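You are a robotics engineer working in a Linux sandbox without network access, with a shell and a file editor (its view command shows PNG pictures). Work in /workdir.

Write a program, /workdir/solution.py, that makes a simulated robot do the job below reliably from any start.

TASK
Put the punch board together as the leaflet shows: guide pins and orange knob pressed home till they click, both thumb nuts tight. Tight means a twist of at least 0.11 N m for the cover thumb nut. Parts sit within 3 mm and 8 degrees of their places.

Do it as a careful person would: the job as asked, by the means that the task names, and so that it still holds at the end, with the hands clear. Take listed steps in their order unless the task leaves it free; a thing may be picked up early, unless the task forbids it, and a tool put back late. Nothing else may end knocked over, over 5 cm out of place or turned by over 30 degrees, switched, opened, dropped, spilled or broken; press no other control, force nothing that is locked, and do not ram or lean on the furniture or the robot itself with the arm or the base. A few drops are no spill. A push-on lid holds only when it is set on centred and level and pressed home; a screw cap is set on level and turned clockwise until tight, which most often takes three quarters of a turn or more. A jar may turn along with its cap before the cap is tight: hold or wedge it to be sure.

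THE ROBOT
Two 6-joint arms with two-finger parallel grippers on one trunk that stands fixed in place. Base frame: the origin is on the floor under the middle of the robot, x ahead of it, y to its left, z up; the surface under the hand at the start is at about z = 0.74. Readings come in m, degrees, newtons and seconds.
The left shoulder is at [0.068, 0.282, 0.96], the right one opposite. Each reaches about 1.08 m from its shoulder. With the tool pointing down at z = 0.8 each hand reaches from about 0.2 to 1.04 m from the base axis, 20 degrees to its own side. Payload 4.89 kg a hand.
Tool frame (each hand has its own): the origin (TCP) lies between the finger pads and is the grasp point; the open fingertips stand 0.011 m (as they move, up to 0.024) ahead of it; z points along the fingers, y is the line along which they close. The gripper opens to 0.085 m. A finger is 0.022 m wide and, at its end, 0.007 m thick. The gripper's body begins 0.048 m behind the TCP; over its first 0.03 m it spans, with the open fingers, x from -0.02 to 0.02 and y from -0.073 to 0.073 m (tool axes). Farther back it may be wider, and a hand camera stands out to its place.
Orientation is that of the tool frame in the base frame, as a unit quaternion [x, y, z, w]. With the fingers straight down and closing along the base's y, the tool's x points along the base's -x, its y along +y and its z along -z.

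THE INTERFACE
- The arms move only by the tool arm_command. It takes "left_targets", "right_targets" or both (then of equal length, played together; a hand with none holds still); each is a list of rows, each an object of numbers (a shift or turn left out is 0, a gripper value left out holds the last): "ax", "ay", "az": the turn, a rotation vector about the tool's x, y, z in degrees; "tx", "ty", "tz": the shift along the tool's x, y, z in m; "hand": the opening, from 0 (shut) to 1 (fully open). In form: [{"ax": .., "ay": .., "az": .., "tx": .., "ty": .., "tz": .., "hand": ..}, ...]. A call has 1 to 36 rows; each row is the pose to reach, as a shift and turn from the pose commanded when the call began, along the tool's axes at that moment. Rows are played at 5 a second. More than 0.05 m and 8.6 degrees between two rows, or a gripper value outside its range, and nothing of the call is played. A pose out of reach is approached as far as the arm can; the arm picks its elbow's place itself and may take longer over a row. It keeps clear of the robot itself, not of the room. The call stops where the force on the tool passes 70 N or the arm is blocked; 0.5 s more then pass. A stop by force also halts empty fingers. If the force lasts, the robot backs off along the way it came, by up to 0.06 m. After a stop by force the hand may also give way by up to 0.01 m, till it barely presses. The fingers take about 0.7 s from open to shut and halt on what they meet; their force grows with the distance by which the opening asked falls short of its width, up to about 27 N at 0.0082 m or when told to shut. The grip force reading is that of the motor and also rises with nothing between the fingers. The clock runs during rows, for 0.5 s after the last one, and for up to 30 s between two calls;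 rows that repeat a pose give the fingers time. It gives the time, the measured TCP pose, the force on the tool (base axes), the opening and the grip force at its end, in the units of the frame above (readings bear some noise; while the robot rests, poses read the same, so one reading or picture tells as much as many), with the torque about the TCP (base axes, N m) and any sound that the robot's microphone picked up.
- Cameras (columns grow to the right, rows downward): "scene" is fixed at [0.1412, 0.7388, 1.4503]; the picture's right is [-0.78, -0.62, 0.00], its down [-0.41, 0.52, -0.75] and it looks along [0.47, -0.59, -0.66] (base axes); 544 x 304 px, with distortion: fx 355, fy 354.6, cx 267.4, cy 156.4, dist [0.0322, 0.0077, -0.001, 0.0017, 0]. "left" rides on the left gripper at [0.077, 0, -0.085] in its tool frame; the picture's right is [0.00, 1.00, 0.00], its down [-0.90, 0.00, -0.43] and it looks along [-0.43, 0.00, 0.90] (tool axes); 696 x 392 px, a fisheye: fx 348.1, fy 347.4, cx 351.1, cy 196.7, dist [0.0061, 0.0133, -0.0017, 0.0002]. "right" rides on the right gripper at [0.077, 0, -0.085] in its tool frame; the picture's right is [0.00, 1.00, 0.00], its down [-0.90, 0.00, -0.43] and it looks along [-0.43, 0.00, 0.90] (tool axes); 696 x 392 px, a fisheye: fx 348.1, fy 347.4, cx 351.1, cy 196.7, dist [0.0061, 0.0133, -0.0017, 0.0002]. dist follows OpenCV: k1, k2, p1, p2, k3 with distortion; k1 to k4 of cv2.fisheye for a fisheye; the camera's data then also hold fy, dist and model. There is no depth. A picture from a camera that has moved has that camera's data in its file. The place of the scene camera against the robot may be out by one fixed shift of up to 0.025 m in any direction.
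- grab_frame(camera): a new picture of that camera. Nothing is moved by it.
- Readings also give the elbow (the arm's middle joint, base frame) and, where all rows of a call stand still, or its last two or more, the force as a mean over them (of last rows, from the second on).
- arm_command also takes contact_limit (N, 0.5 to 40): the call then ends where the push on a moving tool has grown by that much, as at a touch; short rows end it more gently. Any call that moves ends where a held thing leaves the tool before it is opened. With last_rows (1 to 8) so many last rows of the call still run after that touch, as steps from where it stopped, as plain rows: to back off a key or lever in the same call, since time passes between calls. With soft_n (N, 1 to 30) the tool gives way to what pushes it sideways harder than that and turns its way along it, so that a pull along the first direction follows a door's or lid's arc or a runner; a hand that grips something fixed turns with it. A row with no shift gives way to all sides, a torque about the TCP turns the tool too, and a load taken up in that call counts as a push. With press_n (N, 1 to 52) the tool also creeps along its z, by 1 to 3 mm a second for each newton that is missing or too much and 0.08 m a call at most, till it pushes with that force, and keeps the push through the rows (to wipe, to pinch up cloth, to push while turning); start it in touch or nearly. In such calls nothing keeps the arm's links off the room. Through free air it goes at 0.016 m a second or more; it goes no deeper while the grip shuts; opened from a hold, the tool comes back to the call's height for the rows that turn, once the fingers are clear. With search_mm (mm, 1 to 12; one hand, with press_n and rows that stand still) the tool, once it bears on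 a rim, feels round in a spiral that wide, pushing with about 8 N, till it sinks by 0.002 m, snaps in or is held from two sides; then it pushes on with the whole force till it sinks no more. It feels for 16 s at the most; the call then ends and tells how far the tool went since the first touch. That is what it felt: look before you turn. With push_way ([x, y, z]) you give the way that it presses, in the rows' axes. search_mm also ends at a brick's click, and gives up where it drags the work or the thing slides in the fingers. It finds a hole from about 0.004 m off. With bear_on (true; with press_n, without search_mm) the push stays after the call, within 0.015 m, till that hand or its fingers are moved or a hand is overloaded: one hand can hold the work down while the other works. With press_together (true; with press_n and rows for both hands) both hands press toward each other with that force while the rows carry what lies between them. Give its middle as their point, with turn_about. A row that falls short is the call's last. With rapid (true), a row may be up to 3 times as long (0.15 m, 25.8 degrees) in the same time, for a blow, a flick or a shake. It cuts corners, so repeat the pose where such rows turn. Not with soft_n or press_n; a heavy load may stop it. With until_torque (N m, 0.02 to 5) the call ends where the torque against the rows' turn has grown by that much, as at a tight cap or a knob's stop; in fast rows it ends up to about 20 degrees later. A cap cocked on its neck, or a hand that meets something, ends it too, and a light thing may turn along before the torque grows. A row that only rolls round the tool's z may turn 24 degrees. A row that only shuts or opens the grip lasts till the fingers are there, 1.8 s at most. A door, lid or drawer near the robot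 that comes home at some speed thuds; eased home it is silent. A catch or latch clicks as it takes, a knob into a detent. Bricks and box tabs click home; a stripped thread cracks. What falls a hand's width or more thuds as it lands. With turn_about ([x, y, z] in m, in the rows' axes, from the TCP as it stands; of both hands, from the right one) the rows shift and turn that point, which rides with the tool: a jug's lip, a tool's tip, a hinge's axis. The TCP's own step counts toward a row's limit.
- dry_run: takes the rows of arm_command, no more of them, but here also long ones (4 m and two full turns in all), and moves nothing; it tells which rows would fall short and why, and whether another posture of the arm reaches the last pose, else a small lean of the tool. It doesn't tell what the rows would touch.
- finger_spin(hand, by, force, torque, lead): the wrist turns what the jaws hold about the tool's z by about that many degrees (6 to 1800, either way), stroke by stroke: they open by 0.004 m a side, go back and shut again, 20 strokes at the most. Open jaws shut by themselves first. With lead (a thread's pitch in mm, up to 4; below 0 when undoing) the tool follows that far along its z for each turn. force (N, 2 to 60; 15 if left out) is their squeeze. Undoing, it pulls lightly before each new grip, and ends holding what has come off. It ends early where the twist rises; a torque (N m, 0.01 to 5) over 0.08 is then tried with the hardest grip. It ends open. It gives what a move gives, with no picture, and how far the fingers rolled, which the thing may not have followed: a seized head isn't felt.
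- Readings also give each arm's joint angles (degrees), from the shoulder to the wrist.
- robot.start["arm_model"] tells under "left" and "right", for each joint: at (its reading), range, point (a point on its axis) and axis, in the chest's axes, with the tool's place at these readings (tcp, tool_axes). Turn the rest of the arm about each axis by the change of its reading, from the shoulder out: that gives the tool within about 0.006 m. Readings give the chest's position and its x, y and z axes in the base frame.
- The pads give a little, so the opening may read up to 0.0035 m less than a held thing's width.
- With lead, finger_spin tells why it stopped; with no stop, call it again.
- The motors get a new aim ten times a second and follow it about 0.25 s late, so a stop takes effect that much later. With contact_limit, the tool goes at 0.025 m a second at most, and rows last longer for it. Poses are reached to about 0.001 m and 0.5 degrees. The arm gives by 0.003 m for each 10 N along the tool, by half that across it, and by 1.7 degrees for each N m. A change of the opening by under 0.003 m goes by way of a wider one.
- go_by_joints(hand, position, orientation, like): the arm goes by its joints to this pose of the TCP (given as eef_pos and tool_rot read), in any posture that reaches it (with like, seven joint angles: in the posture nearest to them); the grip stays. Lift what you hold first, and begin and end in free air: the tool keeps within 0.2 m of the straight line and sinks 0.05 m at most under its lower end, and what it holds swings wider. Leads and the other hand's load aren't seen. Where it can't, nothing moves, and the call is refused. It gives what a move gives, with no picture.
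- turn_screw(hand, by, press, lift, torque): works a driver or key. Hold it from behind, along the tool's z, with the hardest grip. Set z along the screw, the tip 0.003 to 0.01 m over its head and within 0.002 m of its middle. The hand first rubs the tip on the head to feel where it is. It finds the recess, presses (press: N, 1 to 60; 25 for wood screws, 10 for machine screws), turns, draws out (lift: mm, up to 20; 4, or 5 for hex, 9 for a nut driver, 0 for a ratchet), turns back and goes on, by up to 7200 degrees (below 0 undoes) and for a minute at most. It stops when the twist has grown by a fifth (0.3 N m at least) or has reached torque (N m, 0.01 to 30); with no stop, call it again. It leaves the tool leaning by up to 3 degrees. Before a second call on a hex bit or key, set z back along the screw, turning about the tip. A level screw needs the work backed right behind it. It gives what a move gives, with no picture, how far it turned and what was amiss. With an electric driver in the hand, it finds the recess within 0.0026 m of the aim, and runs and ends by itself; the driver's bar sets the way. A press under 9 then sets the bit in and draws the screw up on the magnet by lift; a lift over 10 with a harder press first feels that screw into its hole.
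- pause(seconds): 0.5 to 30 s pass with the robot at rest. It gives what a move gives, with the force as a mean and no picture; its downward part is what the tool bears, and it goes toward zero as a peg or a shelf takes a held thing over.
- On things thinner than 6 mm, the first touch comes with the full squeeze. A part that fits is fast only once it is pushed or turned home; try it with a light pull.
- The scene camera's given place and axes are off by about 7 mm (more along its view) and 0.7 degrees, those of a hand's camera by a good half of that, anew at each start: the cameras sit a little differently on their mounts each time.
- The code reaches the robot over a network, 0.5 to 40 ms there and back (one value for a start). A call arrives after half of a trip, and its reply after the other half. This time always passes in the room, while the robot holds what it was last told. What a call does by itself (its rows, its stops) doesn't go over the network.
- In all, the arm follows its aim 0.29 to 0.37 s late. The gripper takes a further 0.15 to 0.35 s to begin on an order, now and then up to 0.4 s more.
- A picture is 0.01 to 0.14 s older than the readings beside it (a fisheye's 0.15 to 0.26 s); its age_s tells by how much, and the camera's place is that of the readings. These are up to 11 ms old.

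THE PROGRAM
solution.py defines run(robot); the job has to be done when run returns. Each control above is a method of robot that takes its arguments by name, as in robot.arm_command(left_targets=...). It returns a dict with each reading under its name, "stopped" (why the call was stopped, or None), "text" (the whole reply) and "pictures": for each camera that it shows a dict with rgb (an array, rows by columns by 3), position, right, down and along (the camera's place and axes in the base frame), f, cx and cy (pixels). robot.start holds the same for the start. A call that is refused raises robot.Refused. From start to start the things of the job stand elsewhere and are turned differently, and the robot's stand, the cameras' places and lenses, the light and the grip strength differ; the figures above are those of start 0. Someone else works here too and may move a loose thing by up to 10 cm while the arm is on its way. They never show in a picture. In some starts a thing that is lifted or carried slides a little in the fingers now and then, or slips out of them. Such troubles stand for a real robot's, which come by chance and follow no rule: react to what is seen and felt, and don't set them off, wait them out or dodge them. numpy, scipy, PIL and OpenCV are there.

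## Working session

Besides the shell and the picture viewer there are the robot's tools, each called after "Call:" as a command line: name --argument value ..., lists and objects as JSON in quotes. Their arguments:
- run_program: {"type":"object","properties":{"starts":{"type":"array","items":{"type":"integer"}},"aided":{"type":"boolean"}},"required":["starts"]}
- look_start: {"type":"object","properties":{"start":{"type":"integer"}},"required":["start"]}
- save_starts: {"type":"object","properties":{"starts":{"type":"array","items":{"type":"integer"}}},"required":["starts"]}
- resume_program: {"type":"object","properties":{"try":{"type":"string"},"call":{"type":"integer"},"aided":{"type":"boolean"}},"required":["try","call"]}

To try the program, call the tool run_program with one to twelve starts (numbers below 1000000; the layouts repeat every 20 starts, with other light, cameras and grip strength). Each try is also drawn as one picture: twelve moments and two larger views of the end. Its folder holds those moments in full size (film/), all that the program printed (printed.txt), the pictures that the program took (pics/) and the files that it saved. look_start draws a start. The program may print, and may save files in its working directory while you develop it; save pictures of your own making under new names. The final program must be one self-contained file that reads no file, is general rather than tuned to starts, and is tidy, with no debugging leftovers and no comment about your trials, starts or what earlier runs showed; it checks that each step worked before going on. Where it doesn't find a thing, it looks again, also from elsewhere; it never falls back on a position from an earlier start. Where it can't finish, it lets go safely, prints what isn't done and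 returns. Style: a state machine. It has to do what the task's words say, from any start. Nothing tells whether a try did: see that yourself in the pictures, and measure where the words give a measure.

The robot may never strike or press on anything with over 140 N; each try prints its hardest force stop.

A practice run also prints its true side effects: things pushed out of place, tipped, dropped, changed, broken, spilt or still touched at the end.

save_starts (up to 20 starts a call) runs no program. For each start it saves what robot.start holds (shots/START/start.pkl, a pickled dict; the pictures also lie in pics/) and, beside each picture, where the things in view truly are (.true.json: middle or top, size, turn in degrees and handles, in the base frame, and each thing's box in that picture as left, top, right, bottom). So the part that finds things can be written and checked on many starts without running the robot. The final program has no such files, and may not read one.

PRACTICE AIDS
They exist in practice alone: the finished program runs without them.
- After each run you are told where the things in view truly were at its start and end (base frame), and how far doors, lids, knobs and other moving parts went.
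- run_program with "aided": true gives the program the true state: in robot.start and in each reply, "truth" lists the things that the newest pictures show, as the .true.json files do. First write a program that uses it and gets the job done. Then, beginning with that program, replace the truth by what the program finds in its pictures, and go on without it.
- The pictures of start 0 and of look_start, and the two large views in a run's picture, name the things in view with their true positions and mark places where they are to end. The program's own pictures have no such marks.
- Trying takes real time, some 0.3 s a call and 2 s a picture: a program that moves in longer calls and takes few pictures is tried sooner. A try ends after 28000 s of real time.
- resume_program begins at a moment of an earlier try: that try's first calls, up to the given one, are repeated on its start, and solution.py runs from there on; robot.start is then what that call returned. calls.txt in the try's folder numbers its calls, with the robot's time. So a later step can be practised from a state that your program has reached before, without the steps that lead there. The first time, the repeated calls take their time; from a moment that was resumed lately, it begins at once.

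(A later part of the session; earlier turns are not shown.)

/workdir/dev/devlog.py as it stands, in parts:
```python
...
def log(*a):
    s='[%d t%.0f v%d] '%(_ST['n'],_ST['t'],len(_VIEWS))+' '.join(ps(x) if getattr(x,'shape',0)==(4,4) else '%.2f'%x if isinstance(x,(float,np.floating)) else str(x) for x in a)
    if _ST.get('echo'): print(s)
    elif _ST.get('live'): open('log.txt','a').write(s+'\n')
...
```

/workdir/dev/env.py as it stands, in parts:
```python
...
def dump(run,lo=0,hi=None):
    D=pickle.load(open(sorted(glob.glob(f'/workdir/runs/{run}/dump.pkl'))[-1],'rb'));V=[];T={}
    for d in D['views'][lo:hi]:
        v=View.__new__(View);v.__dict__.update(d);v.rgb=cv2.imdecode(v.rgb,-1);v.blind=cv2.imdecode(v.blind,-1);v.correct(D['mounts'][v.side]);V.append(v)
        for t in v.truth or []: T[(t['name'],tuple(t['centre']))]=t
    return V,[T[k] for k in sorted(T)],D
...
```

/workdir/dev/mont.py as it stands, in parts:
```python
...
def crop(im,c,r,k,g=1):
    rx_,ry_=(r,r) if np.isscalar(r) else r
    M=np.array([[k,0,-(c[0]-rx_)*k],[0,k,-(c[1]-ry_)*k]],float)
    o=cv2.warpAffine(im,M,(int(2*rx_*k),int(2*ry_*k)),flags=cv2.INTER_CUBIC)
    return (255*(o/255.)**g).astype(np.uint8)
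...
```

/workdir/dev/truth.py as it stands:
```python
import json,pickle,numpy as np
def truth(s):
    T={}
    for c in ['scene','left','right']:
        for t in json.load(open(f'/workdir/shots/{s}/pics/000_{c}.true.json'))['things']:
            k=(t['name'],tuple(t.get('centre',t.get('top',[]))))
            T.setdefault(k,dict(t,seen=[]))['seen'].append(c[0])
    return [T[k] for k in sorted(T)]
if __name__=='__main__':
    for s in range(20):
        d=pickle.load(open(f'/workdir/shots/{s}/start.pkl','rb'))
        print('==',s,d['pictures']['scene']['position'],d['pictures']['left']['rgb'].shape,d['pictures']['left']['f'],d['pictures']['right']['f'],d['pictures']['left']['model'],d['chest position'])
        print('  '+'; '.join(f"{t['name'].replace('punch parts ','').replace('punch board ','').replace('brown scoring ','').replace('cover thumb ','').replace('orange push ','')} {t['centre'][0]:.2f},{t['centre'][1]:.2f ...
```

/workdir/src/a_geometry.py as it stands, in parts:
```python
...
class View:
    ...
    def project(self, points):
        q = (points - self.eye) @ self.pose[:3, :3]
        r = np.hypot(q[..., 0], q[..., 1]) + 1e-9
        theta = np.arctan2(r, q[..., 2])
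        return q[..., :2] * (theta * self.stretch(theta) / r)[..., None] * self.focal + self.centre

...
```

Call:
run_program --starts '[41,43,45,46,48,49,51,53]' --aided true

```text
start 41: the program ran to its end; ended at 1502 s after 568 calls; force stops 0; side effects: none; picture: runs/013_start41/film.png
truly, at the start (base frame, m): punch board base middle [0.771, -0.029, 0.772], turned -74.0 degrees; die block middle [0.986, 0.002, 0.747], turned -89.0 degrees; coil spring middle [0.65, 0.435, 0.747], turned -110.0 degrees; inch fence middle [0.628, 0.206, 0.745], turned 92.0 degrees; coil spring middle [0.927, 0.094, 0.747], turned 4.0 degrees; centimetre fence middle [0.81, 0.411, 0.75], turned 18.0 degrees; notch punch middle [0.641, -0.249, 0.751], turned 88.0 degrees; head cover middle [0.841, -0.294, 0.763], turned 142.0 degrees; brown scoring stylus middle [0.88, -0.43, 0.8], turned -90.0 degrees; cover thumb nut middle [0.632, -0.355, 0.747], turned 22.0 degrees; cover thumb nut middle [0.634, -0.45, 0.747], turned -131.0 degrees; orange push knob middle [0.684, -0.337, 0.759], turned -74.0 degrees; second punch parts board middle [0.795, -0.335, 0.754], turned -90.0 degrees; first punch parts board middle [0.795, 0.275, 0.749], turned -90.0 degrees
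truly, at the end (base frame, m): punch board base middle [0.769, -0.027, 0.772], turned -74.0 degrees; die block middle [0.812, -0.015, 0.752], turned -74.0 degrees; inch fence middle [0.801, 0.063, 0.755], turned -74.0 degrees; centimetre fence middle [0.843, -0.087, 0.755], turned -74.0 degrees; notch punch middle [0.814, -0.014, 0.773], turned -74.0 degrees; head cover middle [0.813, -0.015, 0.777], turned -74.0 degrees; brown scoring stylus middle [0.881, -0.112, 0.804], turned -73.0 degrees; guide pin middle [0.826, -0.024, 0.769], turned -140.0 degrees; guide pin middle [0.819, 0.001, 0.769], turned -148.0 degrees; cover thumb nut middle [0.809, 0.036, 0.801], turned -2.0 degrees; cover thumb nut middle [0.836, -0.06, 0.801], turned -106.0 degrees; orange push knob middle [0.806, -0.016, 0.796], turned -88.0 degrees

start 43: the program ran to its end; ended at 425 s after 223 calls; force stops 0; side effects: none; picture: runs/013_start43/film.png
truly, at the start (base frame, m): punch board base middle [0.775, 0.12, 0.772], turned -90.0 degrees; die block middle [0.621, 0.303, 0.753], turned -79.0 degrees; coil spring middle [0.673, 0.275, 0.747], turned -54.0 degrees; inch fence middle [0.698, 0.424, 0.751], turned -11.0 degrees; coil spring middle [0.626, 0.233, 0.747], turned 14.0 degrees; centimetre fence middle [0.795, 0.314, 0.751], turned 53.0 degrees; notch punch middle [0.643, -0.365, 0.751], turned 39.0 degrees; head cover middle [0.852, -0.129, 0.761], turned -145.0 degrees; brown scoring stylus middle [0.82, -0.261, 0.8], turned -88.0 degrees; guide pin middle [0.675, 0.52, 0.765], turned -90.0 degrees; guide pin middle [0.675, 0.47, 0.765], turned -90.0 degrees; cover thumb nut middle [0.987, -0.16, 0.747], turned 120.0 degrees; cover thumb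 nut middle [0.615, -0.118, 0.753], turned 74.0 degrees; orange push knob middle [0.92, -0.26, 0.753], turned -85.0 degrees; first punch parts board middle [0.745, 0.425, 0.749], turned -90.0 degrees; second punch parts board middle [0.732, -0.169, 0.754], turned -88.0 degrees
truly, at the end (base frame, m): punch board base middle [0.775, 0.12, 0.772], turned -90.0 degrees; die block middle [0.819, 0.12, 0.752], turned -90.0 degrees; coil spring middle [0.673, 0.275, 0.747], turned -54.0 degrees; inch fence middle [0.698, 0.424, 0.751], turned -11.0 degrees; coil spring middle [0.626, 0.233, 0.747], turned 14.0 degrees; centimetre fence middle [0.795, 0.314, 0.751], turned 53.0 degrees; notch punch middle [0.643, -0.365, 0.751], turned 39.0 degrees; head cover middle [0.852, -0.129, 0.761], turned -145.0 degrees; brown scoring stylus middle [0.82, -0.261, 0.8], turned -88.0 degrees; guide pin middle [0.838, 0.153, 0.753], turned -124.0 degrees; cover thumb nut middle [0.987, -0.16, 0.747], turned 120.0 degrees; cover thumb nut middle [0.615, -0.118, 0.753], turned 74.0 degrees; orange push knob middle [0.92, -0.26, 0.753], turned -85.0 degrees; punch board leaflet middle [1.08, 0.126, 0.873], turned -98.0 degrees; first punch parts board middle [0.745, 0.425, 0.749], turned -90.0 degrees; second punch parts board middle [0.732, -0.169, 0.754], turned -88.0 degrees
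Not done: left guide pin pick

start 45: the program ran to its end; ended at 1174 s after 576 calls; force stops 0; side effects: notcher spring0 on the floor; picture: runs/013_start45/film.png
truly, at the start (base frame, m): punch board base middle [0.667, 0.072, 0.772], turned -17.0 degrees; die block middle [0.67, 0.487, 0.753], turned -165.0 degrees; coil spring middle [0.551, 0.26, 0.747], turned 126.0 degrees; inch fence middle [0.521, 0.353, 0.745], turned 69.0 degrees; coil spring middle [0.865, 0.346, 0.747], turned 47.0 degrees; centimetre fence middle [0.856, 0.255, 0.745], turned -97.0 degrees; notch punch middle [0.75, -0.422, 0.751], turned 90.0 degrees; head cover middle [0.864, -0.236, 0.76], turned 158.0 degrees; brown scoring stylus middle [0.78, -0.33, 0.8], turned -90.0 degrees; guide pin middle [0.625, 0.47, 0.765], turned -90.0 degrees; guide pin middle [0.625, 0.42, 0.765], turned -90.0 degrees; cover thumb nut middle [0.838, -0.103, 0.747], turned 1.0 degrees; cover thumb nut middle [0.712, -0.35, 0.753], turned 1.0 degrees; orange push knob middle [0.529, -0.105, 0.753], turned 47.0 degrees; first punch parts board middle [0.695, 0.375, 0.749], turned -90.0 degrees; second punch parts board middle [0.695, -0.235, 0.754], turned -90.0 degrees
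truly, at the end (base frame, m): punch board base middle [0.667, 0.074, 0.772], turned -17.0 degrees; die block middle [0.679, 0.117, 0.752], turned -17.0 degrees; inch fence middle [0.521, 0.353, 0.745], turned 69.0 degrees; coil spring middle [0.67, 0.131, 0.767], turned 80.0 degrees; centimetre fence middle [0.856, 0.255, 0.745], turned -97.0 degrees; head cover middle [0.864, -0.236, 0.76], turned 158.0 degrees; guide pin middle [0.695, 0.124, 0.769], turned -126.0 degrees; guide pin middle [0.67, 0.131, 0.769], turned -124.0 degrees; cover thumb nut middle [0.838, -0.103, 0.747], turned 1.0 degrees; orange push knob middle [0.529, -0.105, 0.753], turned 47.0 degrees; punch board leaflet middle [1.006, 0.056, 0.873], turned -88.0 degrees; second punch parts board middle [0.695, -0.235, 0.754], turned -90.0 degrees; first punch parts board middle [0.695, 0.375, 0.749], turned -90.0 degrees
Not done: right spring survey

start 46: the program ran to its end; ended at 848 s after 430 calls; force stops 0; side effects: none; picture: runs/013_start46/film.png
truly, at the start (base frame, m): punch board base middle [0.772, 0.066, 0.772], turned 109.0 degrees; die block middle [0.618, 0.4, 0.747], turned -129.0 degrees; coil spring middle [0.795, 0.449, 0.753], turned 73.0 degrees; inch fence middle [0.656, 0.515, 0.745], turned 8.0 degrees; coil spring middle [0.874, 0.552, 0.747], turned 84.0 degrees; centimetre fence middle [0.845, 0.341, 0.751], turned 92.0 degrees; notch punch middle [0.934, -0.008, 0.751], turned 48.0 degrees; head cover middle [0.896, -0.138, 0.761], turned 174.0 degrees; brown scoring stylus middle [0.88, -0.33, 0.8], turned -90.0 degrees; guide pin middle [0.733, 0.468, 0.765], turned -91.0 degrees; guide pin middle [0.731, 0.418, 0.765],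 turned -91.0 degrees; cover thumb nut middle [0.804, -0.125, 0.753], turned 75.0 degrees; cover thumb nut middle [0.932, -0.279, 0.747], turned -119.0 degrees; orange push knob middle [0.765, -0.424, 0.753], turned -140.0 degrees; second punch parts board middle [0.795, -0.235, 0.754], turned -90.0 degrees; first punch parts board middle [0.8, 0.371, 0.749], turned -91.0 degrees
truly, at the end (base frame, m): punch board base middle [0.772, 0.066, 0.772], turned 109.0 degrees; die block middle [0.73, 0.051, 0.752], turned 109.0 degrees; coil spring middle [0.724, 0.035, 0.767], turned 80.0 degrees; inch fence middle [0.656, 0.515, 0.745], turned 8.0 degrees; coil spring middle [0.716, 0.06, 0.767], turned 28.0 degrees; centimetre fence middle [0.845, 0.341, 0.751], turned 92.0 degrees; notch punch middle [0.91, 0.006, 0.755], turned 24.0 degrees; head cover middle [0.896, -0.138, 0.761], turned 174.0 degrees; brown scoring stylus middle [0.88, -0.33, 0.8], turned -90.0 degrees; guide pin middle [0.716, 0.06, 0.769], turned -162.0 degrees; guide pin middle [0.724, 0.035, 0.769], turned -144.0 degrees; cover thumb nut middle [0.804, -0.125, 0.753], turned 75.0 degrees; cover thumb nut middle [0.932, -0.279, 0.747], turned -119.0 degrees; orange push knob middle [0.765, -0.424, 0.753], turned -140.0 degrees; second punch parts board middle [0.795, -0.235, 0.754], turned -90.0 degrees; punch board leaflet middle [1.117, 0.083, 0.873], turned -93.0 degrees
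Not done: notch punch survey

start 48: the program crashed; ended at 1041 s after 484 calls; force stops 0; side effects: notcher spring0 is still touched; picture: runs/013_start48/film.png
truly, at the start (base frame, m): punch board base middle [0.775, 0.008, 0.772], turned 179.0 degrees; die block middle [0.682, 0.159, 0.747], turned 5.0 degrees; coil spring middle [0.643, 0.344, 0.747], turned -98.0 degrees; inch fence middle [0.947, 0.268, 0.749], turned -45.0 degrees; coil spring middle [0.786, 0.196, 0.746], turned -10.0 degrees; centimetre fence middle [0.808, 0.379, 0.751], turned -117.0 degrees; notch punch middle [0.616, -0.413, 0.751], turned 102.0 degrees; head cover middle [0.866, -0.191, 0.763], turned 41.0 degrees; brown scoring stylus middle [0.88, -0.38, 0.8], turned -90.0 degrees; guide pin middle [0.737, 0.434, 0.765], turned -91.0 degrees; guide pin middle [0.736, 0.384, 0.765], turned -91.0 degrees; cover thumb nut middle [0.944, -0.292, 0.747], turned 30.0 degrees; cover thumb nut middle [0.861, -0.473, 0.747], turned 116.0 degrees; orange push knob middle [0.874, -0.308, 0.759], turned -11.0 degrees; second punch parts board middle [0.795, -0.285, 0.754], turned -90.0 degrees; first punch parts board middle [0.806, 0.337, 0.749], turned -91.0 degrees
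truly, at the end (base frame, m): punch board base middle [0.776, 0.008, 0.772], turned 179.0 degrees; die block middle [0.775, -0.036, 0.752], turned 179.0 degrees; coil spring middle [0.643, 0.346, 0.796], turned -109.0 degrees; inch fence middle [0.946, 0.269, 0.749], turned -46.0 degrees; centimetre fence middle [0.808, 0.38, 0.751], turned -117.0 degrees; notch punch middle [0.616, -0.413, 0.751], turned 102.0 degrees; head cover middle [0.866, -0.191, 0.763], turned 41.0 degrees; brown scoring stylus middle [0.88, -0.38, 0.8], turned -90.0 degrees; cover thumb nut middle [0.944, -0.292, 0.747], turned 30.0 degrees; cover thumb nut middle [0.861, -0.473, 0.747], turned 116.0 degrees; orange push knob middle [0.874, -0.308, 0.759], turned -11.0 degrees; first punch parts board middle [0.805, 0.338, 0.749], turned -91.0 degrees
Traceback (most recent call last):
  File "solution.py", line 1584, in run
    state = state()
  File "solution.py", line 1421, in carry
    self.travel(arm, arm.drawn_in(self.over_seat(level + 96)))
    ~~~~~~~~~~~^^^^^^^^^^^^^^^^^^^^^^^^^^^^^^^^^^^^^^^^^^^^^^^
  File "solution.py", line 914, in travel
    arm.move(*route, step=24 if arm.holding else 42, rest=2, width=width)
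    ~~~~~~~~^^^^^^^^^^^^^^^^^^^^^^^^^^^^^^^^^^^^^^^^^^^^^^^^^^^^^^^^^^^^^
  File "solution.py", line 670, in move
    return self.play(poses + poses[-1:] * rest, width, **options)
           ~~~~~~~~~^^^^^^^^^^^^^^^^^^^^^^^^^^^^^^^^^^^^^^^^^^^^^
  File "solution.py", line 658, in play
    reply = self.note(self.robot.arm_command(**{self.side + "_targets": rows}, **options))
                      ~~~~~~~~~~~~~~~~~~~~~~^^^^^^^^^^^^^^^^^^^^^^^^^^^^^^^^^^^^^^^^^^^^^
Refused: row 1 steps farther than a row can; nothing moved

start 49: the program ran to its end; ended at 822 s after 376 calls; force stops 0; side effects: notcher punch is still touched; picture: runs/013_start49/film.png
truly, at the start (base frame, m): punch board base middle [0.74, -0.061, 0.772], turned -86.0 degrees; die block middle [0.538, -0.114, 0.747], turned -172.0 degrees; coil spring middle [0.523, 0.127, 0.747], turned 82.0 degrees; inch fence middle [0.748, 0.37, 0.75], turned -43.0 degrees; coil spring middle [0.646, 0.223, 0.753], turned -42.0 degrees; centimetre fence middle [0.556, 0.357, 0.75], turned -41.0 degrees; notch punch middle [0.963, -0.443, 0.751], turned -147.0 degrees; head cover middle [0.825, -0.3, 0.761], turned 8.0 degrees; brown scoring stylus middle [0.78, -0.48, 0.8], turned -90.0 degrees; guide pin middle [0.622, 0.327, 0.765], turned -89.0 degrees; guide pin middle [0.624, 0.277, 0.765], turned -89.0 degrees; cover thumb nut middle [0.727, -0.481, 0.753], turned 2.0 degrees; cover thumb nut middle [0.588, -0.178, 0.747], turned -111.0 degrees; orange push knob middle [0.537, -0.593, 0.753], turned 88.0 degrees; first punch parts board middle [0.695, 0.234, 0.749], turned -89.0 degrees; second punch parts board middle [0.695, -0.385, 0.754], turned -90.0 degrees
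truly, at the end (base frame, m): punch board base middle [0.741, -0.062, 0.772], turned -86.0 degrees; die block middle [0.785, -0.059, 0.752], turned -86.0 degrees; coil spring middle [0.796, -0.072, 0.767], turned 7.0 degrees; inch fence middle [0.748, 0.37, 0.75], turned -43.0 degrees; coil spring middle [0.795, -0.046, 0.767], turned -111.0 degrees; centimetre fence middle [0.556, 0.357, 0.749], turned -42.0 degrees; notch punch middle [0.788, -0.06, 0.834], turned -86.0 degrees; head cover middle [0.825, -0.3, 0.761], turned 8.0 degrees; brown scoring stylus middle [0.78, -0.48, 0.8], turned -90.0 degrees; guide pin middle [0.797, -0.071, 0.769], turned -41.0 degrees; guide pin middle [0.795, -0.045, 0.769], turned -67.0 degrees; cover thumb nut middle [0.588, -0.178, 0.747], turned -111.0 degrees; orange push knob middle [0.537, -0.593, 0.753], turned 88.0 degrees; punch board leaflet middle [1.031, -0.098, 0.873], turned -90.0 degrees; first punch parts board middle [0.695, 0.233, 0.749], turned -88.0 degrees; second punch parts board middle [0.695, -0.385, 0.754], turned -90.0 degrees
Not done: notch punch insert

start 51: the program ran to its end; ended at 1224 s after 421 calls; force stops 0; side effects: none; picture: runs/013_start51/film.png
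truly, at the start (base frame, m): punch board base middle [0.663, 0.037, 0.772], turned -160.0 degrees; die block middle [0.659, 0.37, 0.753], turned 168.0 degrees; coil spring middle [0.814, 0.231, 0.747], turned -12.0 degrees; inch fence middle [0.498, 0.353, 0.745], turned -79.0 degrees; coil spring middle [0.593, 0.466, 0.747], turned 177.0 degrees; centimetre fence middle [0.826, 0.504, 0.745], turned -39.0 degrees; notch punch middle [0.602, -0.376, 0.757], turned -111.0 degrees; head cover middle [0.508, -0.182, 0.758], turned 79.0 degrees; brown scoring stylus middle [0.746, -0.356, 0.8], turned -88.0 degrees; guide pin middle [0.575, 0.42, 0.765], turned -90.0 degrees; guide pin middle [0.575, 0.37, 0.765], turned -90.0 degrees; cover thumb nut middle [0.905, -0.272, 0.747], turned 45.0 degrees; cover thumb nut middle [0.654, -0.433, 0.747], turned 62.0 degrees; orange push knob middle [0.705, -0.238, 0.759], turned -35.0 degrees; first punch parts board middle [0.645, 0.325, 0.749], turned -90.0 degrees; second punch parts board middle [0.658, -0.265, 0.754], turned -88.0 degrees
truly, at the end (base frame, m): punch board base middle [0.662, 0.037, 0.772], turned -161.0 degrees; die block middle [0.677, -0.005, 0.752], turned -161.0 degrees; inch fence middle [0.754, 0.011, 0.755], turned -161.0 degrees; centimetre fence middle [0.606, -0.041, 0.755], turned -161.0 degrees; notch punch middle [0.677, -0.007, 0.773], turned -161.0 degrees; head cover middle [0.678, -0.005, 0.777], turned -161.0 degrees; brown scoring stylus middle [0.585, -0.079, 0.804], turned -59.0 degrees; cover thumb nut middle [0.728, 0.002, 0.801], turned 62.0 degrees; cover thumb nut middle [0.633, -0.031, 0.801], turned 72.0 degrees; orange push knob middle [0.675, 0.001, 0.796],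 turned 20.0 degrees; first punch parts board middle [0.645, 0.325, 0.749], turned -90.0 degrees; second punch parts board middle [0.658, -0.265, 0.754], turned -88.0 degrees

start 53: the program ran to its end; ended at 431 s after 206 calls; force stops 0; side effects: none; picture: runs/013_start53/film.png
truly, at the start (base frame, m): punch board base middle [0.835, 0.021, 0.772], turned -90.0 degrees; die block middle [0.643, 0.452, 0.751], turned -126.0 degrees; coil spring middle [0.953, 0.337, 0.747], turned -62.0 degrees; inch fence middle [0.642, 0.308, 0.749], turned 166.0 degrees; coil spring middle [0.874, 0.294, 0.753], turned -74.0 degrees; centimetre fence middle [0.783, 0.281, 0.751], turned 110.0 degrees; notch punch middle [0.682, -0.097, 0.751], turned 13.0 degrees; head cover middle [0.805, -0.239, 0.763], turned -118.0 degrees; brown scoring stylus middle [0.884, -0.385, 0.8], turned -86.0 degrees; guide pin middle [0.72, 0.434, 0.765], turned -86.0 degrees; guide pin middle [0.723, 0.384, 0.765], turned -86.0 degrees; cover thumb nut middle [0.97, -0.11, 0.747], turned -48.0 degrees; cover thumb nut middle [1.01, -0.227, 0.747], turned -33.0 degrees; orange push knob middle [0.675, -0.425, 0.757], turned 15.0 degrees; first punch parts board middle [0.796, 0.344, 0.749], turned -86.0 degrees; second punch parts board middle [0.793, -0.297, 0.754], turned -86.0 degrees
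truly, at the end (base frame, m): punch board base middle [0.835, 0.021, 0.772], turned -90.0 degrees; die block middle [0.878, 0.02, 0.752], turned -90.0 degrees; coil spring middle [0.953, 0.337, 0.747], turned -62.0 degrees; inch fence middle [0.641, 0.308, 0.749], turned 165.0 degrees; coil spring middle [0.873, 0.294, 0.753], turned -74.0 degrees; centimetre fence middle [0.783, 0.281, 0.751], turned 110.0 degrees; notch punch middle [0.682, -0.097, 0.751], turned 13.0 degrees; head cover middle [0.805, -0.239, 0.763], turned -118.0 degrees; brown scoring stylus middle [0.884, -0.385, 0.8], turned -86.0 degrees; guide pin middle [0.899, 0.028, 0.763], turned 85.0 degrees; cover thumb nut middle [0.97, -0.11, 0.747], turned -48.0 degrees; cover thumb nut middle [1.01, -0.227, 0.747], turned -33.0 degrees; orange push knob middle [0.675, -0.425, 0.757], turned 15.0 degrees; punch board leaflet middle [1.123, 0.032, 0.873], turned -84.0 degrees; first punch parts board middle [0.796, 0.344, 0.749], turned -86.0 degrees; second punch parts board middle [0.793, -0.297, 0.754], turned -86.0 degrees
Not done: left guide pin pick
```

```bash
cd /workdir; cat > dev/flow.py <<'EOF'
import sys,glob,re
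for d in sorted(glob.glob(f'/workdir/runs/{sys.argv[1]}*')):
    o=[];cur=None
    for l in open(d+'/log.txt'):
        m=re.match(r'\[(\d+) t(\d+) v(\d+)\] STATE (\w+) (.*)',l)
        if m:
            if m[5]!=cur: cur=m[5];o.append([cur,m[1]])
            if m[4] not in('next_part',): o[-1].append(m[4])
        if ' real ' in l: real=l.split('real')[1].strip()
    print('==',d.split('/')[-1],real)
    for x in o:
        s=' '.join(x[2:]).replace('survey tune_cameras take_stock ','')
        if not re.fullmatch(r'locate pick carry insert (release|snap release|draw_near release|(tighten ?){1,3}) ?check|finish|inspect finish',s): print('   ',x[0],'@'+x[1],':',s)
EOF
python3 dev/flow.py 013; grep -h -E "XT|spin" runs/013_start{41,51}/log.txt | cut -c1-200
```

```text
== 013_start41 2262.13 cpu 108.90
    left guide pin @96 : locate pick carry recover search locate pick carry insert snap release check
    notch punch @228 : locate pick carry insert carry insert carry insert put_aside lay_down locate pick carry insert carry insert carry insert put_aside lay_down locate pick carry insert release check
    orange knob @488 : locate pick carry recover search locate pick carry insert snap release check
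== 013_start43 719.42 cpu 85.17
    left guide pin @96 : locate pick carry insert snap release check locate search locate pick locate pick locate search locate pick locate pick locate pick locate pick locate pick locate search locate search locate pick locate pick
== 013_start45 1870.61 cpu 346.98
    die block @0 : locate pick lay_down locate pick carry insert release check
    left spring @174 : locate pick carry recover search locate survey take_stock locate pick carry insert carry carry insert carry insert put_aside lay_down locate search locate survey take_stock locate pick carry insert release check
    right spring @369 : locate survey take_stock survey take_stock survey take_stock survey take_stock locate search locate search locate search locate search locate survey
== 013_start46 1342.68 cpu 256.69
    die block @0 : locate pick locate search locate pick carry insert release check
    left spring @173 : locate pick carry insert carry insert release check
    notch punch @237 : locate pick carry recover search locate search locate survey take_stock survey take_stock survey take_stock survey take_stock survey
== 013_start48 1628.27 cpu 175.92
    right guide pin @127 : locate pick carry insert snap release check locate pick carry insert snap release check locate pick locate pick locate pick locate pick lay_down locate pick carry insert snap release check
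    left spring @263 : locate pick lay_down locate search locate pick locate pick locate pick locate pick carry insert carry insert carry insert put_aside lay_down locate pick locate pick locate pick carry insert release check locate search locate survey take_stock locate pick carry
== 013_start49 1422.27 cpu 102.89
    notch punch @208 : locate pick carry insert carry insert release check locate pick carry insert put_aside lay_down locate search locate pick carry insert carry insert carry insert put_aside lay_down locate pick carry insert carry insert carry insert
== 013_start51 1953.58 cpu 96.75
== 013_start53 723.60 cpu 80.66
    left guide pin @96 : locate pick carry put_aside lay_down locate search locate pick carry insert snap release check locate pick locate pick locate pick locate pick locate pick locate pick locate pick locate pick
[446 t994 v133] spin 4.46 [-0.39 -0.08] None 1030.00 7
[448 t1056 v133] spin 3.26 [-1.19  0.62] None 900.00 6
[450 t1092 v133] spin 2.66 [0.01 1.32] the twist at the wrist rose to the torque asked for 227.00 4
[474 t1196 v140] spin 2.90 [-1.23 -0.59] None 1060.00 7
[476 t1259 v140] spin 1.80 [-1.23 -1.59] None 900.00 6
[478 t1295 v140] spin 1.50 [-1.23 -0.39] the twist at the wrist rose to the torque asked for 201.00 4
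[479 t1306 v140] XT 0.15 the twist at the wrist rose to the torque asked for 0.00 2 None
[480 t1319 v140] XT 0.20 the twist at the wrist rose to the torque asked for 0.00 2 None
[481 t1327 v140] XT 0.26 None 60.00 1 None
[482 t1335 v140] XT 0.35 None 60.00 1 None
[324 t746 v103] spin 3.67 [0.48 0.15] None 1080.00 7
[326 t811 v103] spin 2.37 [0.38 0.15] None 900.00 6
[328 t846 v103] spin 1.97 [0.28 0.25] the twist at the wrist rose to the torque asked for 199.00 4
[352 t955 v110] spin 3.87 [-0.45  0.99] None 1020.00 7
[354 t1020 v110] spin 1.57 [-0.85  0.39] None 910.00 6
[356 t1057 v110] spin 1.07 [-1.15  0.29] the twist at the wrist rose to the torque asked for 250.00 4
[357 t1069 v110] XT 0.15 the twist at the wrist rose to the torque asked for 0.00 2 None
[358 t1082 v110] XT 0.20 the twist at the wrist rose to the torque asked for 0.00 2 None
[359 t1095 v110] XT 0.26 the twist at the wrist rose to the torque asked for 0.00 2 None
[360 t1103 v110] XT 0.35 None 60.00 1 None
```

```bash
cd /workdir && grep -E "slide True" runs/013*/log.txt | sed 's/runs.013_start//; s/.log.txt//' | cut -c1-200; for s in 41 51; do sed -n '/STATE insert orange/,/STATE locate stylus/p' runs/013_start$s/log.txt | cut -c1-170; done
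```

```text
41:[218 t426 v76] slide True [-0.94 -0.03  3.21] [-0.01 -5.65 -0.  ] 0.65 w 10.90 expect [827.01 -27.03 822.1 ] TRUE [827. -26. 823.] tilt 0 z [0.815, 0.83]
41:[245 t489 v83] slide True [0.21 0.03 0.41] [-0.05 -2.27 -0.01] 0.77 w 44.00 expect [816.44 -15.24 833.26] TRUE [817. -15. 833.] tilt 2 z [0.814, 0.852]
41:[529 t1421 v156] slide True [-0.21  0.    4.44] [-0.01  0.2  -0.  ] 0.64 w 29.10 expect [804.85 -14.65 829.04] TRUE [805. -15. 826.] tilt 3 z [0.812, 0.84]
43:[111 t224 v46] slide True [1.91 0.01 2.33] [ 0.04 15.26 -0.01] 0.50 w 5.40 expect [830.   132.71 833.65] TRUE [830. 133. 834.] tilt 0 z [0.815, 0.853]
45:[263 t550 v95] slide True [-7.14 -0.02  8.93] [  0.01 -13.33   0.  ] 0.50 w 11.30 expect [671.44 129.99 823.57] TRUE [673. 129. 831.] tilt 16 z [0.822, 0.84]
45:[270 t562 v97] slide True [-3.57 -0.08 -2.72] [ 0.04 -8.17  0.01] 0.66 w 11.30 expect [670.65 130.66 777.28] TRUE [673. 130. 796.] tilt 29 z [0.786, 0.806]
45:[276 t572 v98] slide True [3.98 0.02 2.44] [-0.02 11.42 -0.01] 0.59 w 11.30 expect [670.27 130.08 822.88] TRUE [671. 130. 841.] tilt 37 z [0.831, 0.852]
45:[280 t580 v99] slide True [-3.8  -0.2  -2.69] [  0.09 -10.92   0.02] 0.65 w 11.30 expect [669.87 129.88 777.87] TRUE [672. 129. 796.] tilt 26 z [0.786, 0.806]
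45:[285 t590 v100] slide True [-2.59 -0.07  0.57] [ 0.06 -5.48  0.04] 0.56 w 11.30 expect [656.02 -78.69 803.57] TRUE [648. -72. 818.] tilt 1 z [0.811, 0.825]
45:[362 t752 v131] slide True [5.97 0.01 6.99] [ 0.01 12.63 -0.02] 0.61 w 11.30 expect [670.73 130.41 774.8 ] TRUE [671. 131. 775.] tilt 179 z [0.768, 0.782]
46:[224 t444 v80] slide True [-1.64  0.14  5.7 ] [ -0.01 -17.37   0.01] 0.68 w 12.00 expect [716.77  59.18 822.5 ] TRUE [716.  60. 823.] tilt 0 z [0.816, 0.83]
48:[142 t284 v53] slide True [-1.99  0.01 -1.98] [  0.01 -11.8   -0.  ] 0.58 w 6.00 expect [761.74 -47.45 834.95] TRUE [762. -47. 835.] tilt 0 z [0.816, 0.854]
48:[278 t591 v90] slide True [-4.64 -0.01  8.75] [  0.02 -12.6   -0.02] 0.71 w 11.30 expect [ 639.76 -144.77  801.5 ] TRUE [ 640. -145.  801.] tilt 91 z [0.793, 0.81]
48:[325 t683 v108] slide True [3.48 0.11 2.36] [-0.05 13.34 -0.02] 0.50 w 13.80 expect [787.18 -47.69 822.13] TRUE [786. -48. 825.] tilt 92 z [0.818, 0.832]
48:[335 t713 v110] slide True [3.08 0.13 1.42] [-0.06  6.97 -0.02] 0.52 w 13.80 expect [788.95 -47.08 823.78] TRUE [788. -47. 830.] tilt 91 z [0.824, 0.837]
48:[349 t751 v113] slide True [ 3.17  0.4  -0.28] [-0.25 10.19  0.07] 0.41 w 13.80 expect [787.77 -48.1  784.32] TRUE [787. -48. 794.] tilt 91 z [0.786, 0.801]
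48:[401 t879 v125] slide True [-0.86  0.2   2.38] [ -0.04 -13.13  -0.04] 0.48 w 13.90 expect [787.66 -48.35 823.12] TRUE [783. -48. 827.] tilt 91 z [0.818, 0.835]
51:[167 t338 v61] slide True [-3.22  0.34  2.72] [ -0.22 -15.05  -0.04] 0.68 w 12.60 expect [694.45 -10.98 791.75] TRUE [693. -11. 795.] tilt 9 z [0.787, 0.804]
51:[191 t393 v68] slide True [-1.11  0.04  1.69] [ 0.   -2.39 -0.  ] 0.64 w 11.90 expect [669.33 -20.2  821.6 ] TRUE [669. -20. 822.] tilt 0 z [0.815, 0.829]
51:[349 t885 v110] slide True [-0.84  0.01  0.87] [-0.09 -1.46 -0.  ] 0.69 w 21.30 expect [634.11 -33.07 822.6 ] TRUE [634. -33. 822.] tilt 1 z [0.815, 0.83]
53:[111 t227 v46] slide True [-2.02 -0.04 -1.57] [ -0.03 -11.26  -0.  ] 0.65 w 5.90 expect [889.94  32.48 834.45] TRUE [890.  32. 835.] tilt 0 z [0.816, 0.854]
53:[149 t297 v59] slide True [-0.35 -0.03  1.04] [ 0.07 -9.12 -0.05] 0.72 w 5.90 expect [891.93  33.74 834.89] TRUE [892.  34. 835.] tilt 179 z [0.816, 0.854]
[529 t1421 v156] STATE insert orange knob
[532 t1428 v156] home 1.06 [-0.08  0.49] [-1.1 -0.7  0.5]
[532 t1428 v156] STATE snap orange knob
[533 t1431 v156]    pressed 12 [805.3 -14.6 824.3] [-2.4  -1.77 10.39] True
[534 t1432 v156] snap 0.26 [0.42 0.69] [ 0.3  -0.22  1.35] True
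[534 t1432 v156] STATE release orange knob
[537 t1437 v156] STATE check orange knob
[541 t1443 v158] base (769.2 -27.1 740.0 | -74.1 0.0 0.0) 0.87
[541 t1443 v158]    seat orange knob (-0.6 39.1 43.4 | 0.1 -0.6 3.0) 0.74 0.63 1.51 True TRUE [806. -16. 796.] tilt 4 z [0.782, 0.81]
[541 t1443 v158]    punch TRUE [814. -14. 773.] tilt 4 z [0.753, 0.792]
[541 t1443 v158] STATE next_part orange knob
[541 t1443 v158] STATE locate stylus
[381 t1144 v117] STATE insert orange knob
[384 t1151 v117] home 1.57 [-0.09  0.33] [0.3 0.5 0.3]
[384 t1151 v117] STATE snap orange knob
[385 t1154 v117]    pressed 12 [675.6   1.4 820.1] [-0.93  1.93 10.25] True
[387 t1157 v117] snap 0.77 [-0.39 -0.27] [ 0.6   2.48 -1.33] True
[387 t1157 v117] STATE release orange knob
[390 t1162 v117] STATE check orange knob
[394 t1168 v119] base (662.2 37.3 739.8 | -160.7 0.0 0.0) 0.80
[394 t1168 v119]    seat orange knob (0.2 39.5 43.4 | 0.5 -0.2 4.2) 0.66 0.61 2.18 True TRUE [675.   1. 796.] tilt 4 z [0.782, 0.81]
[394 t1168 v119]    punch TRUE [677.  -7. 773.] tilt 4 z [0.753, 0.792]
[394 t1168 v119] STATE next_part orange knob
[394 t1168 v119] STATE locate stylus
```

```bash
cd /workdir && f(){ grep -v -E "STATE|rec |base \(|settled|stand|hover|down|gripped" | cut -c1-${1:-175}; }; sed -n '/STATE check right guide pin/,/STATE put_aside/p' runs/013_start41/log.txt | uniq -f3 | f | head -44
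```

```text
[178 t352 v64]    seat right guide pin (13.4 55.2 9.9 | 0.0 0.0 0.0) 0.73 0.89 0.05 True TRUE [828. -26. 769.] tilt 1 z [0.75, 0.788]
[178 t352 v64]    host die block (0.1 44.2 4.6 | 0.3 0.0 -0.0) 0.91 TRUE [813. -16. 752.] tilt 0 z [0.745, 0.76]
[182 t359 v66] located (650.5 434.8 739.7 | -129.1 0.0 0.0) [650.54 434.76 746.6 ] TRUE [650. 435. 747.] tilt 0 z [0.74, 0.754]
[182 t359 v66] plan True 1.33 left hold (-0.0 0.0 26.2 | -0.0 0.0 180.0) pick (650.5 434.8 765.9 | 179.1 0.0 -180.0) put (820.5 -1.1 785.8 | 118.1 -0.0 180.0) 25.60 0
[188 t371 v68] inhand [-1.53 -0.02  1.64] [-0.01 -2.33  0.  ] 0.59
[193 t381 v69] slide False [-0.47  0.07  0.68] [ 0.  -3.5 -0. ] 0.75 w 11.80 expect [820.62  -0.99 822.5 ] TRUE [820.  -1. 823.] tilt 0 z [0.816, 0.83]
[196 t390 v69] home -0.05 [0.46 0.64] [-0.1  0.   1. ]
[203 t401 v71]    seat left spring (-13.0 55.3 20.9 | 0.3 -0.3 -0.5) 0.61 1.43 0.54 False TRUE [820.   0. 767.] tilt 0 z [0.76, 0.774]
[203 t401 v71]    host die block (0.2 44.1 4.6 | 0.2 0.0 -0.0) 0.88 TRUE [813. -16. 752.] tilt 0 z [0.745, 0.76]
[207 t407 v73] located (927.9 93.1 739.7 | -130.0 0.0 0.0) [927.9   93.13 746.6 ] TRUE [927.  94. 747.] tilt 0 z [0.74, 0.754]
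[207 t407 v73] plan True 1.71 left hold (1.0 -0.0 27.0 | -0.0 4.0 180.0) pick (926.9 93.5 766.7 | 160.1 4.0 180.0) put (827.0 -25.4 786.5 | 123.1 4.0 180.0) 25.60 0
[213 t419 v75] inhand [-0.46  0.07  0.09] [-0.04 -3.19  0.  ] 0.63
[218 t426 v76] slide True [-0.94 -0.03  3.21] [-0.01 -5.65 -0.  ] 0.65 w 10.90 expect [827.01 -27.03 822.1 ] TRUE [827. -26. 823.] tilt 0 z [0.815, 0.83]
[221 t436 v76] home -2.74 [0.45 0.49] [1.4 0.3 0.9]
[228 t447 v78]    seat right spring (12.1 55.2 19.4 | 0.2 0.2 0.0) 0.55 1.08 0.20 False TRUE [827. -24. 767.] tilt 0 z [0.76, 0.774]
[228 t447 v78]    host die block (-0.3 44.1 4.6 | 0.3 0.0 -0.0) 0.90 TRUE [813. -16. 752.] tilt 0 z [0.745, 0.76]
[233 t458 v80] located (644.7 -249.7 731.2 | 87.8 0.3 -36.8) [ 640.84 -249.43  750.45] TRUE [ 641. -249.  751.] tilt 36 z [0.725, 0.777]
[233 t458 v80] plan True 2.18 left hold (-0.0 -5.7 39.5 | -90.0 15.0 -180.0) pick (625.7 -248.8 766.3 | -2.1 -21.8 179.7) put (818.4 -14.8 793.9 | -163.8 15.0 180.0) 58 0
[240 t477 v82] inhand [-0.25 -0.16  0.61] [0.25 0.08 0.12] 0.77
[245 t489 v83] slide True [0.21 0.03 0.41] [-0.05 -2.27 -0.01] 0.77 w 44.00 expect [816.44 -15.24 833.26] TRUE [817. -15. 833.] tilt 2 z [0.814, 0.852]
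[247 t495 v83] home 14.65 [ 0.89 -0.31] [ 0.2 -0.9  0.7]
[248 t495 v84] slide False [ 0.05  0.02 -0.07] [0.02 0.04 0.04] 0.78 w 44.00 expect [816.87 -15.82 786.83] TRUE [817. -16. 787.] tilt 0 z [0.769, 0.805]
[249 t503 v84]    pressed 7 [817.1 -15.2 795.1] [-0.05  0.31  4.5 ] False
[250 t505 v84] searched 3.35 [-2.61 -0.71] [ 0.17  0.48 -1.67]
[254 t512 v85] slide False [ 0.   -0.01 -0.03] [ 0.01  0.09 -0.02] 0.76 w 44.00 expect [816.13 -15.64 833.31] TRUE [817. -16. 833.] tilt 0 z [0.815, 0.851]
[256 t517 v85] home 14.75 [0.17 0.08] [ 0.1 -0.5  0.4]
[257 t517 v86] slide False [-0.01  0.02  0.02] [-0.03 -0.07  0.01] 0.77 w 44.00 expect [815.82 -15.06 786.94] TRUE [816. -15. 787.] tilt 0 z [0.769, 0.805]
[258 t525 v86]    pressed 7 [818.5 -16.8 794.9] [-0.27  0.34  4.19] False
[259 t526 v86] searched 3.35 [-0.43 -2.82] [ 0.    0.17 -1.49]
[263 t534 v87] slide False [-0.   -0.01 -0.02] [-0.02  0.08  0.  ] 0.76 w 44.00 expect [815.77 -15.02 834.03] TRUE [816. -15. 834.] tilt 0 z [0.816, 0.852]
[265 t539 v87] home 14.85 [0.08 0.07] [0.4 0.  1.6]
[266 t539 v88] slide False [-0.02  0.02  0.02] [-0.05 -0.02 -0.  ] 0.79 w 44.00 expect [816.07 -15.42 787.03] TRUE [816. -15. 787.] tilt 0 z [0.769, 0.805]
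[267 t544 v88]    pressed 7 [819.9 -15.9 795. ] [-0.47  0.11  3.31] False
[268 t545 v88] searched 3.45 [ 0.48 -1.63] [ 0.17  0.18 -1.58]
```

```bash
cd /workdir && f(){ grep -v -E "STATE|rec |base \(|settled|stand|hover|down|gripped" | cut -c1-${1:-175}; }; grep -E "seat (left|right) (guide|spring)" runs/013_start49/log.txt | f; sed -n '/STATE locate notch/,/STATE put_aside/p' runs/013_start49/log.txt | uniq -f3 | f | head -20
```

```text
[126 t257 v48]    seat left guide pin (-12.9 54.2 9.7 | 0.0 -1.2 -0.1) 0.84 1.09 1.18 True TRUE [794. -44. 769.] tilt 0 z [0.75, 0.788]
[154 t308 v55]    seat right guide pin (13.6 55.5 10.2 | 0.3 -0.0 0.2) 0.72 1.27 0.25 True TRUE [797. -70. 769.] tilt 0 z [0.75, 0.788]
[179 t359 v62]    seat left spring (-11.7 56.3 19.6 | 0.1 -0.6 0.4) 0.65 0.98 0.72 False TRUE [796. -45. 767.] tilt 0 z [0.76, 0.774]
[204 t408 v69]    seat right spring (13.9 55.8 22.0 | 0.1 -0.1 0.0) 0.57 2.51 0.13 False TRUE [798. -72. 767.] tilt 0 z [0.76, 0.774]
[208 t415 v71]    seat right spring (14.5 55.8 20.0 | 0.1 -0.4 0.7) 0.57 1.08 0.80 False TRUE [798. -72. 767.] tilt 0 z [0.76, 0.774]
[212 t427 v72]    aim lost [ 1.72  3.54  0.73 -0.02  0.1  -0.07]
[213 t427 v73] located (960.7 -439.5 731.3 | -146.4 -0.0 -36.8) [ 962.85 -442.72  750.5 ] TRUE [ 963. -443.  751.] tilt 36 z [0.725, 0.777]
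[213 t427 v73] plan True 3.01 right hold (-0.0 -9.6 38.1 | -90.0 38.0 -180.0) pick (969.1 -452.0 767.5 | 123.6 1.2 -180.0) put (786.4 -58.2 792.4 | -175.4 38.0 180.0) 58 0
[219 t438 v75] inhand [-0.57  0.14  0.23] [-0.21 -0.46 -0.  ] 0.70
[224 t451 v76] slide False [-0.04  0.03  0.15] [ 0.04 -0.07  0.14] 0.73 w 43.90 expect [787.73 -58.19 833.68] TRUE [788. -58. 834.] tilt 1 z [0.815, 0.852]
[226 t456 v76] home 14.58 [0.15 0.49] [ 0.   0.  -0.3]
[227 t456 v77] slide False [-0.07  0.03  0.19] [-0.13  0.02  0.12] 0.74 w 43.90 expect [787.82 -57.63 786.68] TRUE [788. -58. 787.] tilt 1 z [0.768, 0.805]
[228 t462 v77]    pressed 7 [789.7 -57.5 798.3] [-0.73 -0.3   4.46] False
[229 t463 v77] searched 8.28 [2.15 0.39] [-0.71  0.18 -1.48]
[233 t470 v78] slide False [-0.03  0.03  0.14] [ 0.12 -0.05  0.22] 0.73 w 43.90 expect [788.82 -57.39 833.68] TRUE [789. -57. 834.] tilt 1 z [0.815, 0.852]
[236 t478 v78] home 3.68 [-0.33 -0.24] [ 0.   0.5 -0.9]
[237 t478 v79] slide False [-0.04  0.01  0.07] [-0.03 -0.1   0.07] 0.66 w 43.90 expect [787.32 -58.39 775.78] TRUE [788. -58. 776.] tilt 1 z [0.758, 0.794]
[238 t496 v79]    pressed 7 [784.7 -57.6 792.9] [ 0.54 -0.03  5.45] False
[240 t499 v79] searched 0.48 [-3.33  2.06] [ 2.23 -2.13 -0.21]
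[247 t510 v81]    seat notch punch (1.2 57.1 20.7 | -0.6 -1.4 1.4) 0.27 6.44 1.97 False TRUE [786. -57. 772.] tilt 8 z [0.752, 0.793]
[251 t517 v83]    seat notch punch (1.1 55.6 21.5 | 0.8 -0.6 -0.7) 0.26 7.15 0.88 False TRUE [786. -57. 772.] tilt 8 z [0.752, 0.793]
[255 t522 v85] located (796.5 -56.2 754.6 | -86.0 -1.7 8.0) [785.74 -56.51 771.02] TRUE [786. -57. 772.] tilt 8 z [0.752, 0.793]
[255 t522 v85] plan True 0.91 left hold (-0.0 -8.4 38.8 | 180.0 0.0 180.0) pick (782.8 -56.1 791.8 | 94.0 1.7 172.0) put (788.8 -60.0 793.1 | 94.0 0.0 180.0) 52.80 0
[262 t539 v87] inhand [-0.29 -0.02 -0.55] [ 0.36  1.4  -0.25] 0.65
[267 t546 v88] slide False [ 0.59  0.05 -0.64] [-0.03  0.58  0.03] 0.68 w 38.80 expect [789.33 -60.48 832.45] TRUE [789. -61. 834.] tilt 2 z [0.815, 0.853]
```

```bash
cd /workdir && f(){ grep -v -E "STATE|rec |base \(|settled|stand|hover|down|gripped" | cut -c1-${1:-175}; }; for s in 41 49 51; do sed -n '/STATE locate notch/,/STATE locate inch/p' runs/013_start$s/log.txt | grep -E "home|searched|plan|seat " | cut -c1-100 | sed -E 's/^\[[0-9]+ t[0-9]+ //; s/pick.*//' | tr '\n' ';'; echo; echo; done; python3 - <<'EOF'
exec(open('/workdir/dev/env.py').read())
ims=[]
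for s,ns in (49,(76,78,79,80,83,84)),(41,(83,78,79)):
    V,T,D=dump(f'013_start{s}',70,90);V={v.n:v for v in V}
    for n in ns:
        v=V[n];t=[t for t in v.truth if 'notch' in t['name']][0];c=np.array(t['centre'])*1000;r=42*348/np.linalg.norm(c-v.eye)
        ims.append(cv2.resize(crop(v.rgb,v.project(c),r,200/r,.6),(400,400)))
cv2.imwrite('tmp/a.png',np.vstack([np.hstack(ims[i:i+3]) for i in (0,3,6)])[...,::-1])
EOF
```

```text
v80] plan True 2.18 left hold (-0.0 -5.7 39.5 | -90.0 15.0 -180.0) ;v83] home 14.65 [ 0.89 -0.31] [ 0.2 -0.9  0.7];v84] searched 3.35 [-2.61 -0.71] [ 0.17  0.48 -1.67];v85] home 14.75 [0.17 0.08] [ 0.1 -0.5  0.4];v86] searched 3.35 [-0.43 -2.82] [ 0.    0.17 -1.49];v87] home 14.85 [0.08 0.07] [0.4 0.  1.6];v88] searched 3.45 [ 0.48 -1.63] [ 0.17  0.18 -1.58];v91] plan True 1.74 right hold (-0.0 -5.0 38.5 | -90.0 15.0 -180.0) ;v94] home 15.07 [0.02 0.49] [ 0.5 -0.3  0.5];v95] searched 3.57 [ 1.12 -2.41] [-0.03  0.38 -1.25];v96] home 14.87 [0.52 1.03] [ 0.1 -1.   1. ];v97] searched 8.37 [3.12 0.73] [-0.93 -0.02 -1.33];v98] home 14.67 [-0.13  0.19] [ 0.4 -0.1  0. ];v99] searched 3.07 [-0.43  1.59] [ 0.   -0.07 -1.43];v102] plan True 1.75 right hold (-0.0 -5.6 39.3 | -90.0 15.0 -180.0) ;v105] home 0.68 [0.52 0.14] [-0.4  0.8  1. ];v107]    seat notch punch (-0.1 55.5 14.6 | 0.1 -0.6 1.5) 0.72 0.50 1.58 False TRUE [816. ;

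v73] plan True 3.01 right hold (-0.0 -9.6 38.1 | -90.0 38.0 -180.0) ;v76] home 14.58 [0.15 0.49] [ 0.   0.  -0.3];v77] searched 8.28 [2.15 0.39] [-0.71  0.18 -1.48];v78] home 3.68 [-0.33 -0.24] [ 0.   0.5 -0.9];v79] searched 0.48 [-3.33  2.06] [ 2.23 -2.13 -0.21];v81]    seat notch punch (1.2 57.1 20.7 | -0.6 -1.4 1.4) 0.27 6.44 1.97 False TRUE [786. -;v83]    seat notch punch (1.1 55.6 21.5 | 0.8 -0.6 -0.7) 0.26 7.15 0.88 False TRUE [786. -;v85] plan True 0.91 left hold (-0.0 -8.4 38.8 | 180.0 0.0 180.0) ;v88] home 14.17 [ 0.83 -0.26] [0.2 0.2 1.5];v89] searched 14.07 [1.03 1.14] [ 0.09 -0.01 -1.07];v99] plan True 1.79 right hold (-0.0 -5.0 38.5 | -90.0 15.0 -180.0) ;v102] home 15.36 [ 0.68 -0.47] [ 0.5 -0.2  0.1];v103] searched 15.66 [ 0.58 -0.17] [ 0.04  0.16 -0.93];v104] home 15.26 [0.15 0.58] [ 0.2 -0.6  0.6];v105] searched 4.06 [-3.95  1.78] [ 0.   -0.34 -1.29];v106] home 15.55 [-0.3  -0.13] [1.1 0.  0.2];v107] searched 4.95 [-3.7   1.77] [ 0.1  -0.11 -1.22];v110] plan True 1.71 right hold (-0.0 -5.6 39.5 | -90.0 15.0 -180.0) ;v113] home 14.44 [ 0.89 -0.17] [-0.4 -0.9  0.6];v114] searched 2.74 [-3.21  2.33] [-0.03  0.15 -1.48];v115] home 14.34 [ 0.54 -0.58] [ 0.5 -0.7 -0.3];v116] searched 13.94 [1.04 0.72] [ 0.3  -0.11  0.94];

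v72] plan True 1.97 right hold (-0.0 -5.0 38.5 | -90.0 15.0 -180.0) ;v75] home 1.50 [-0.28  0.41] [-0.2  0.2  0.6];v77]    seat notch punch (0.1 56.3 15.0 | -0.3 -1.0 2.2) 0.64 1.08 2.41 False TRUE [679.  ;
```

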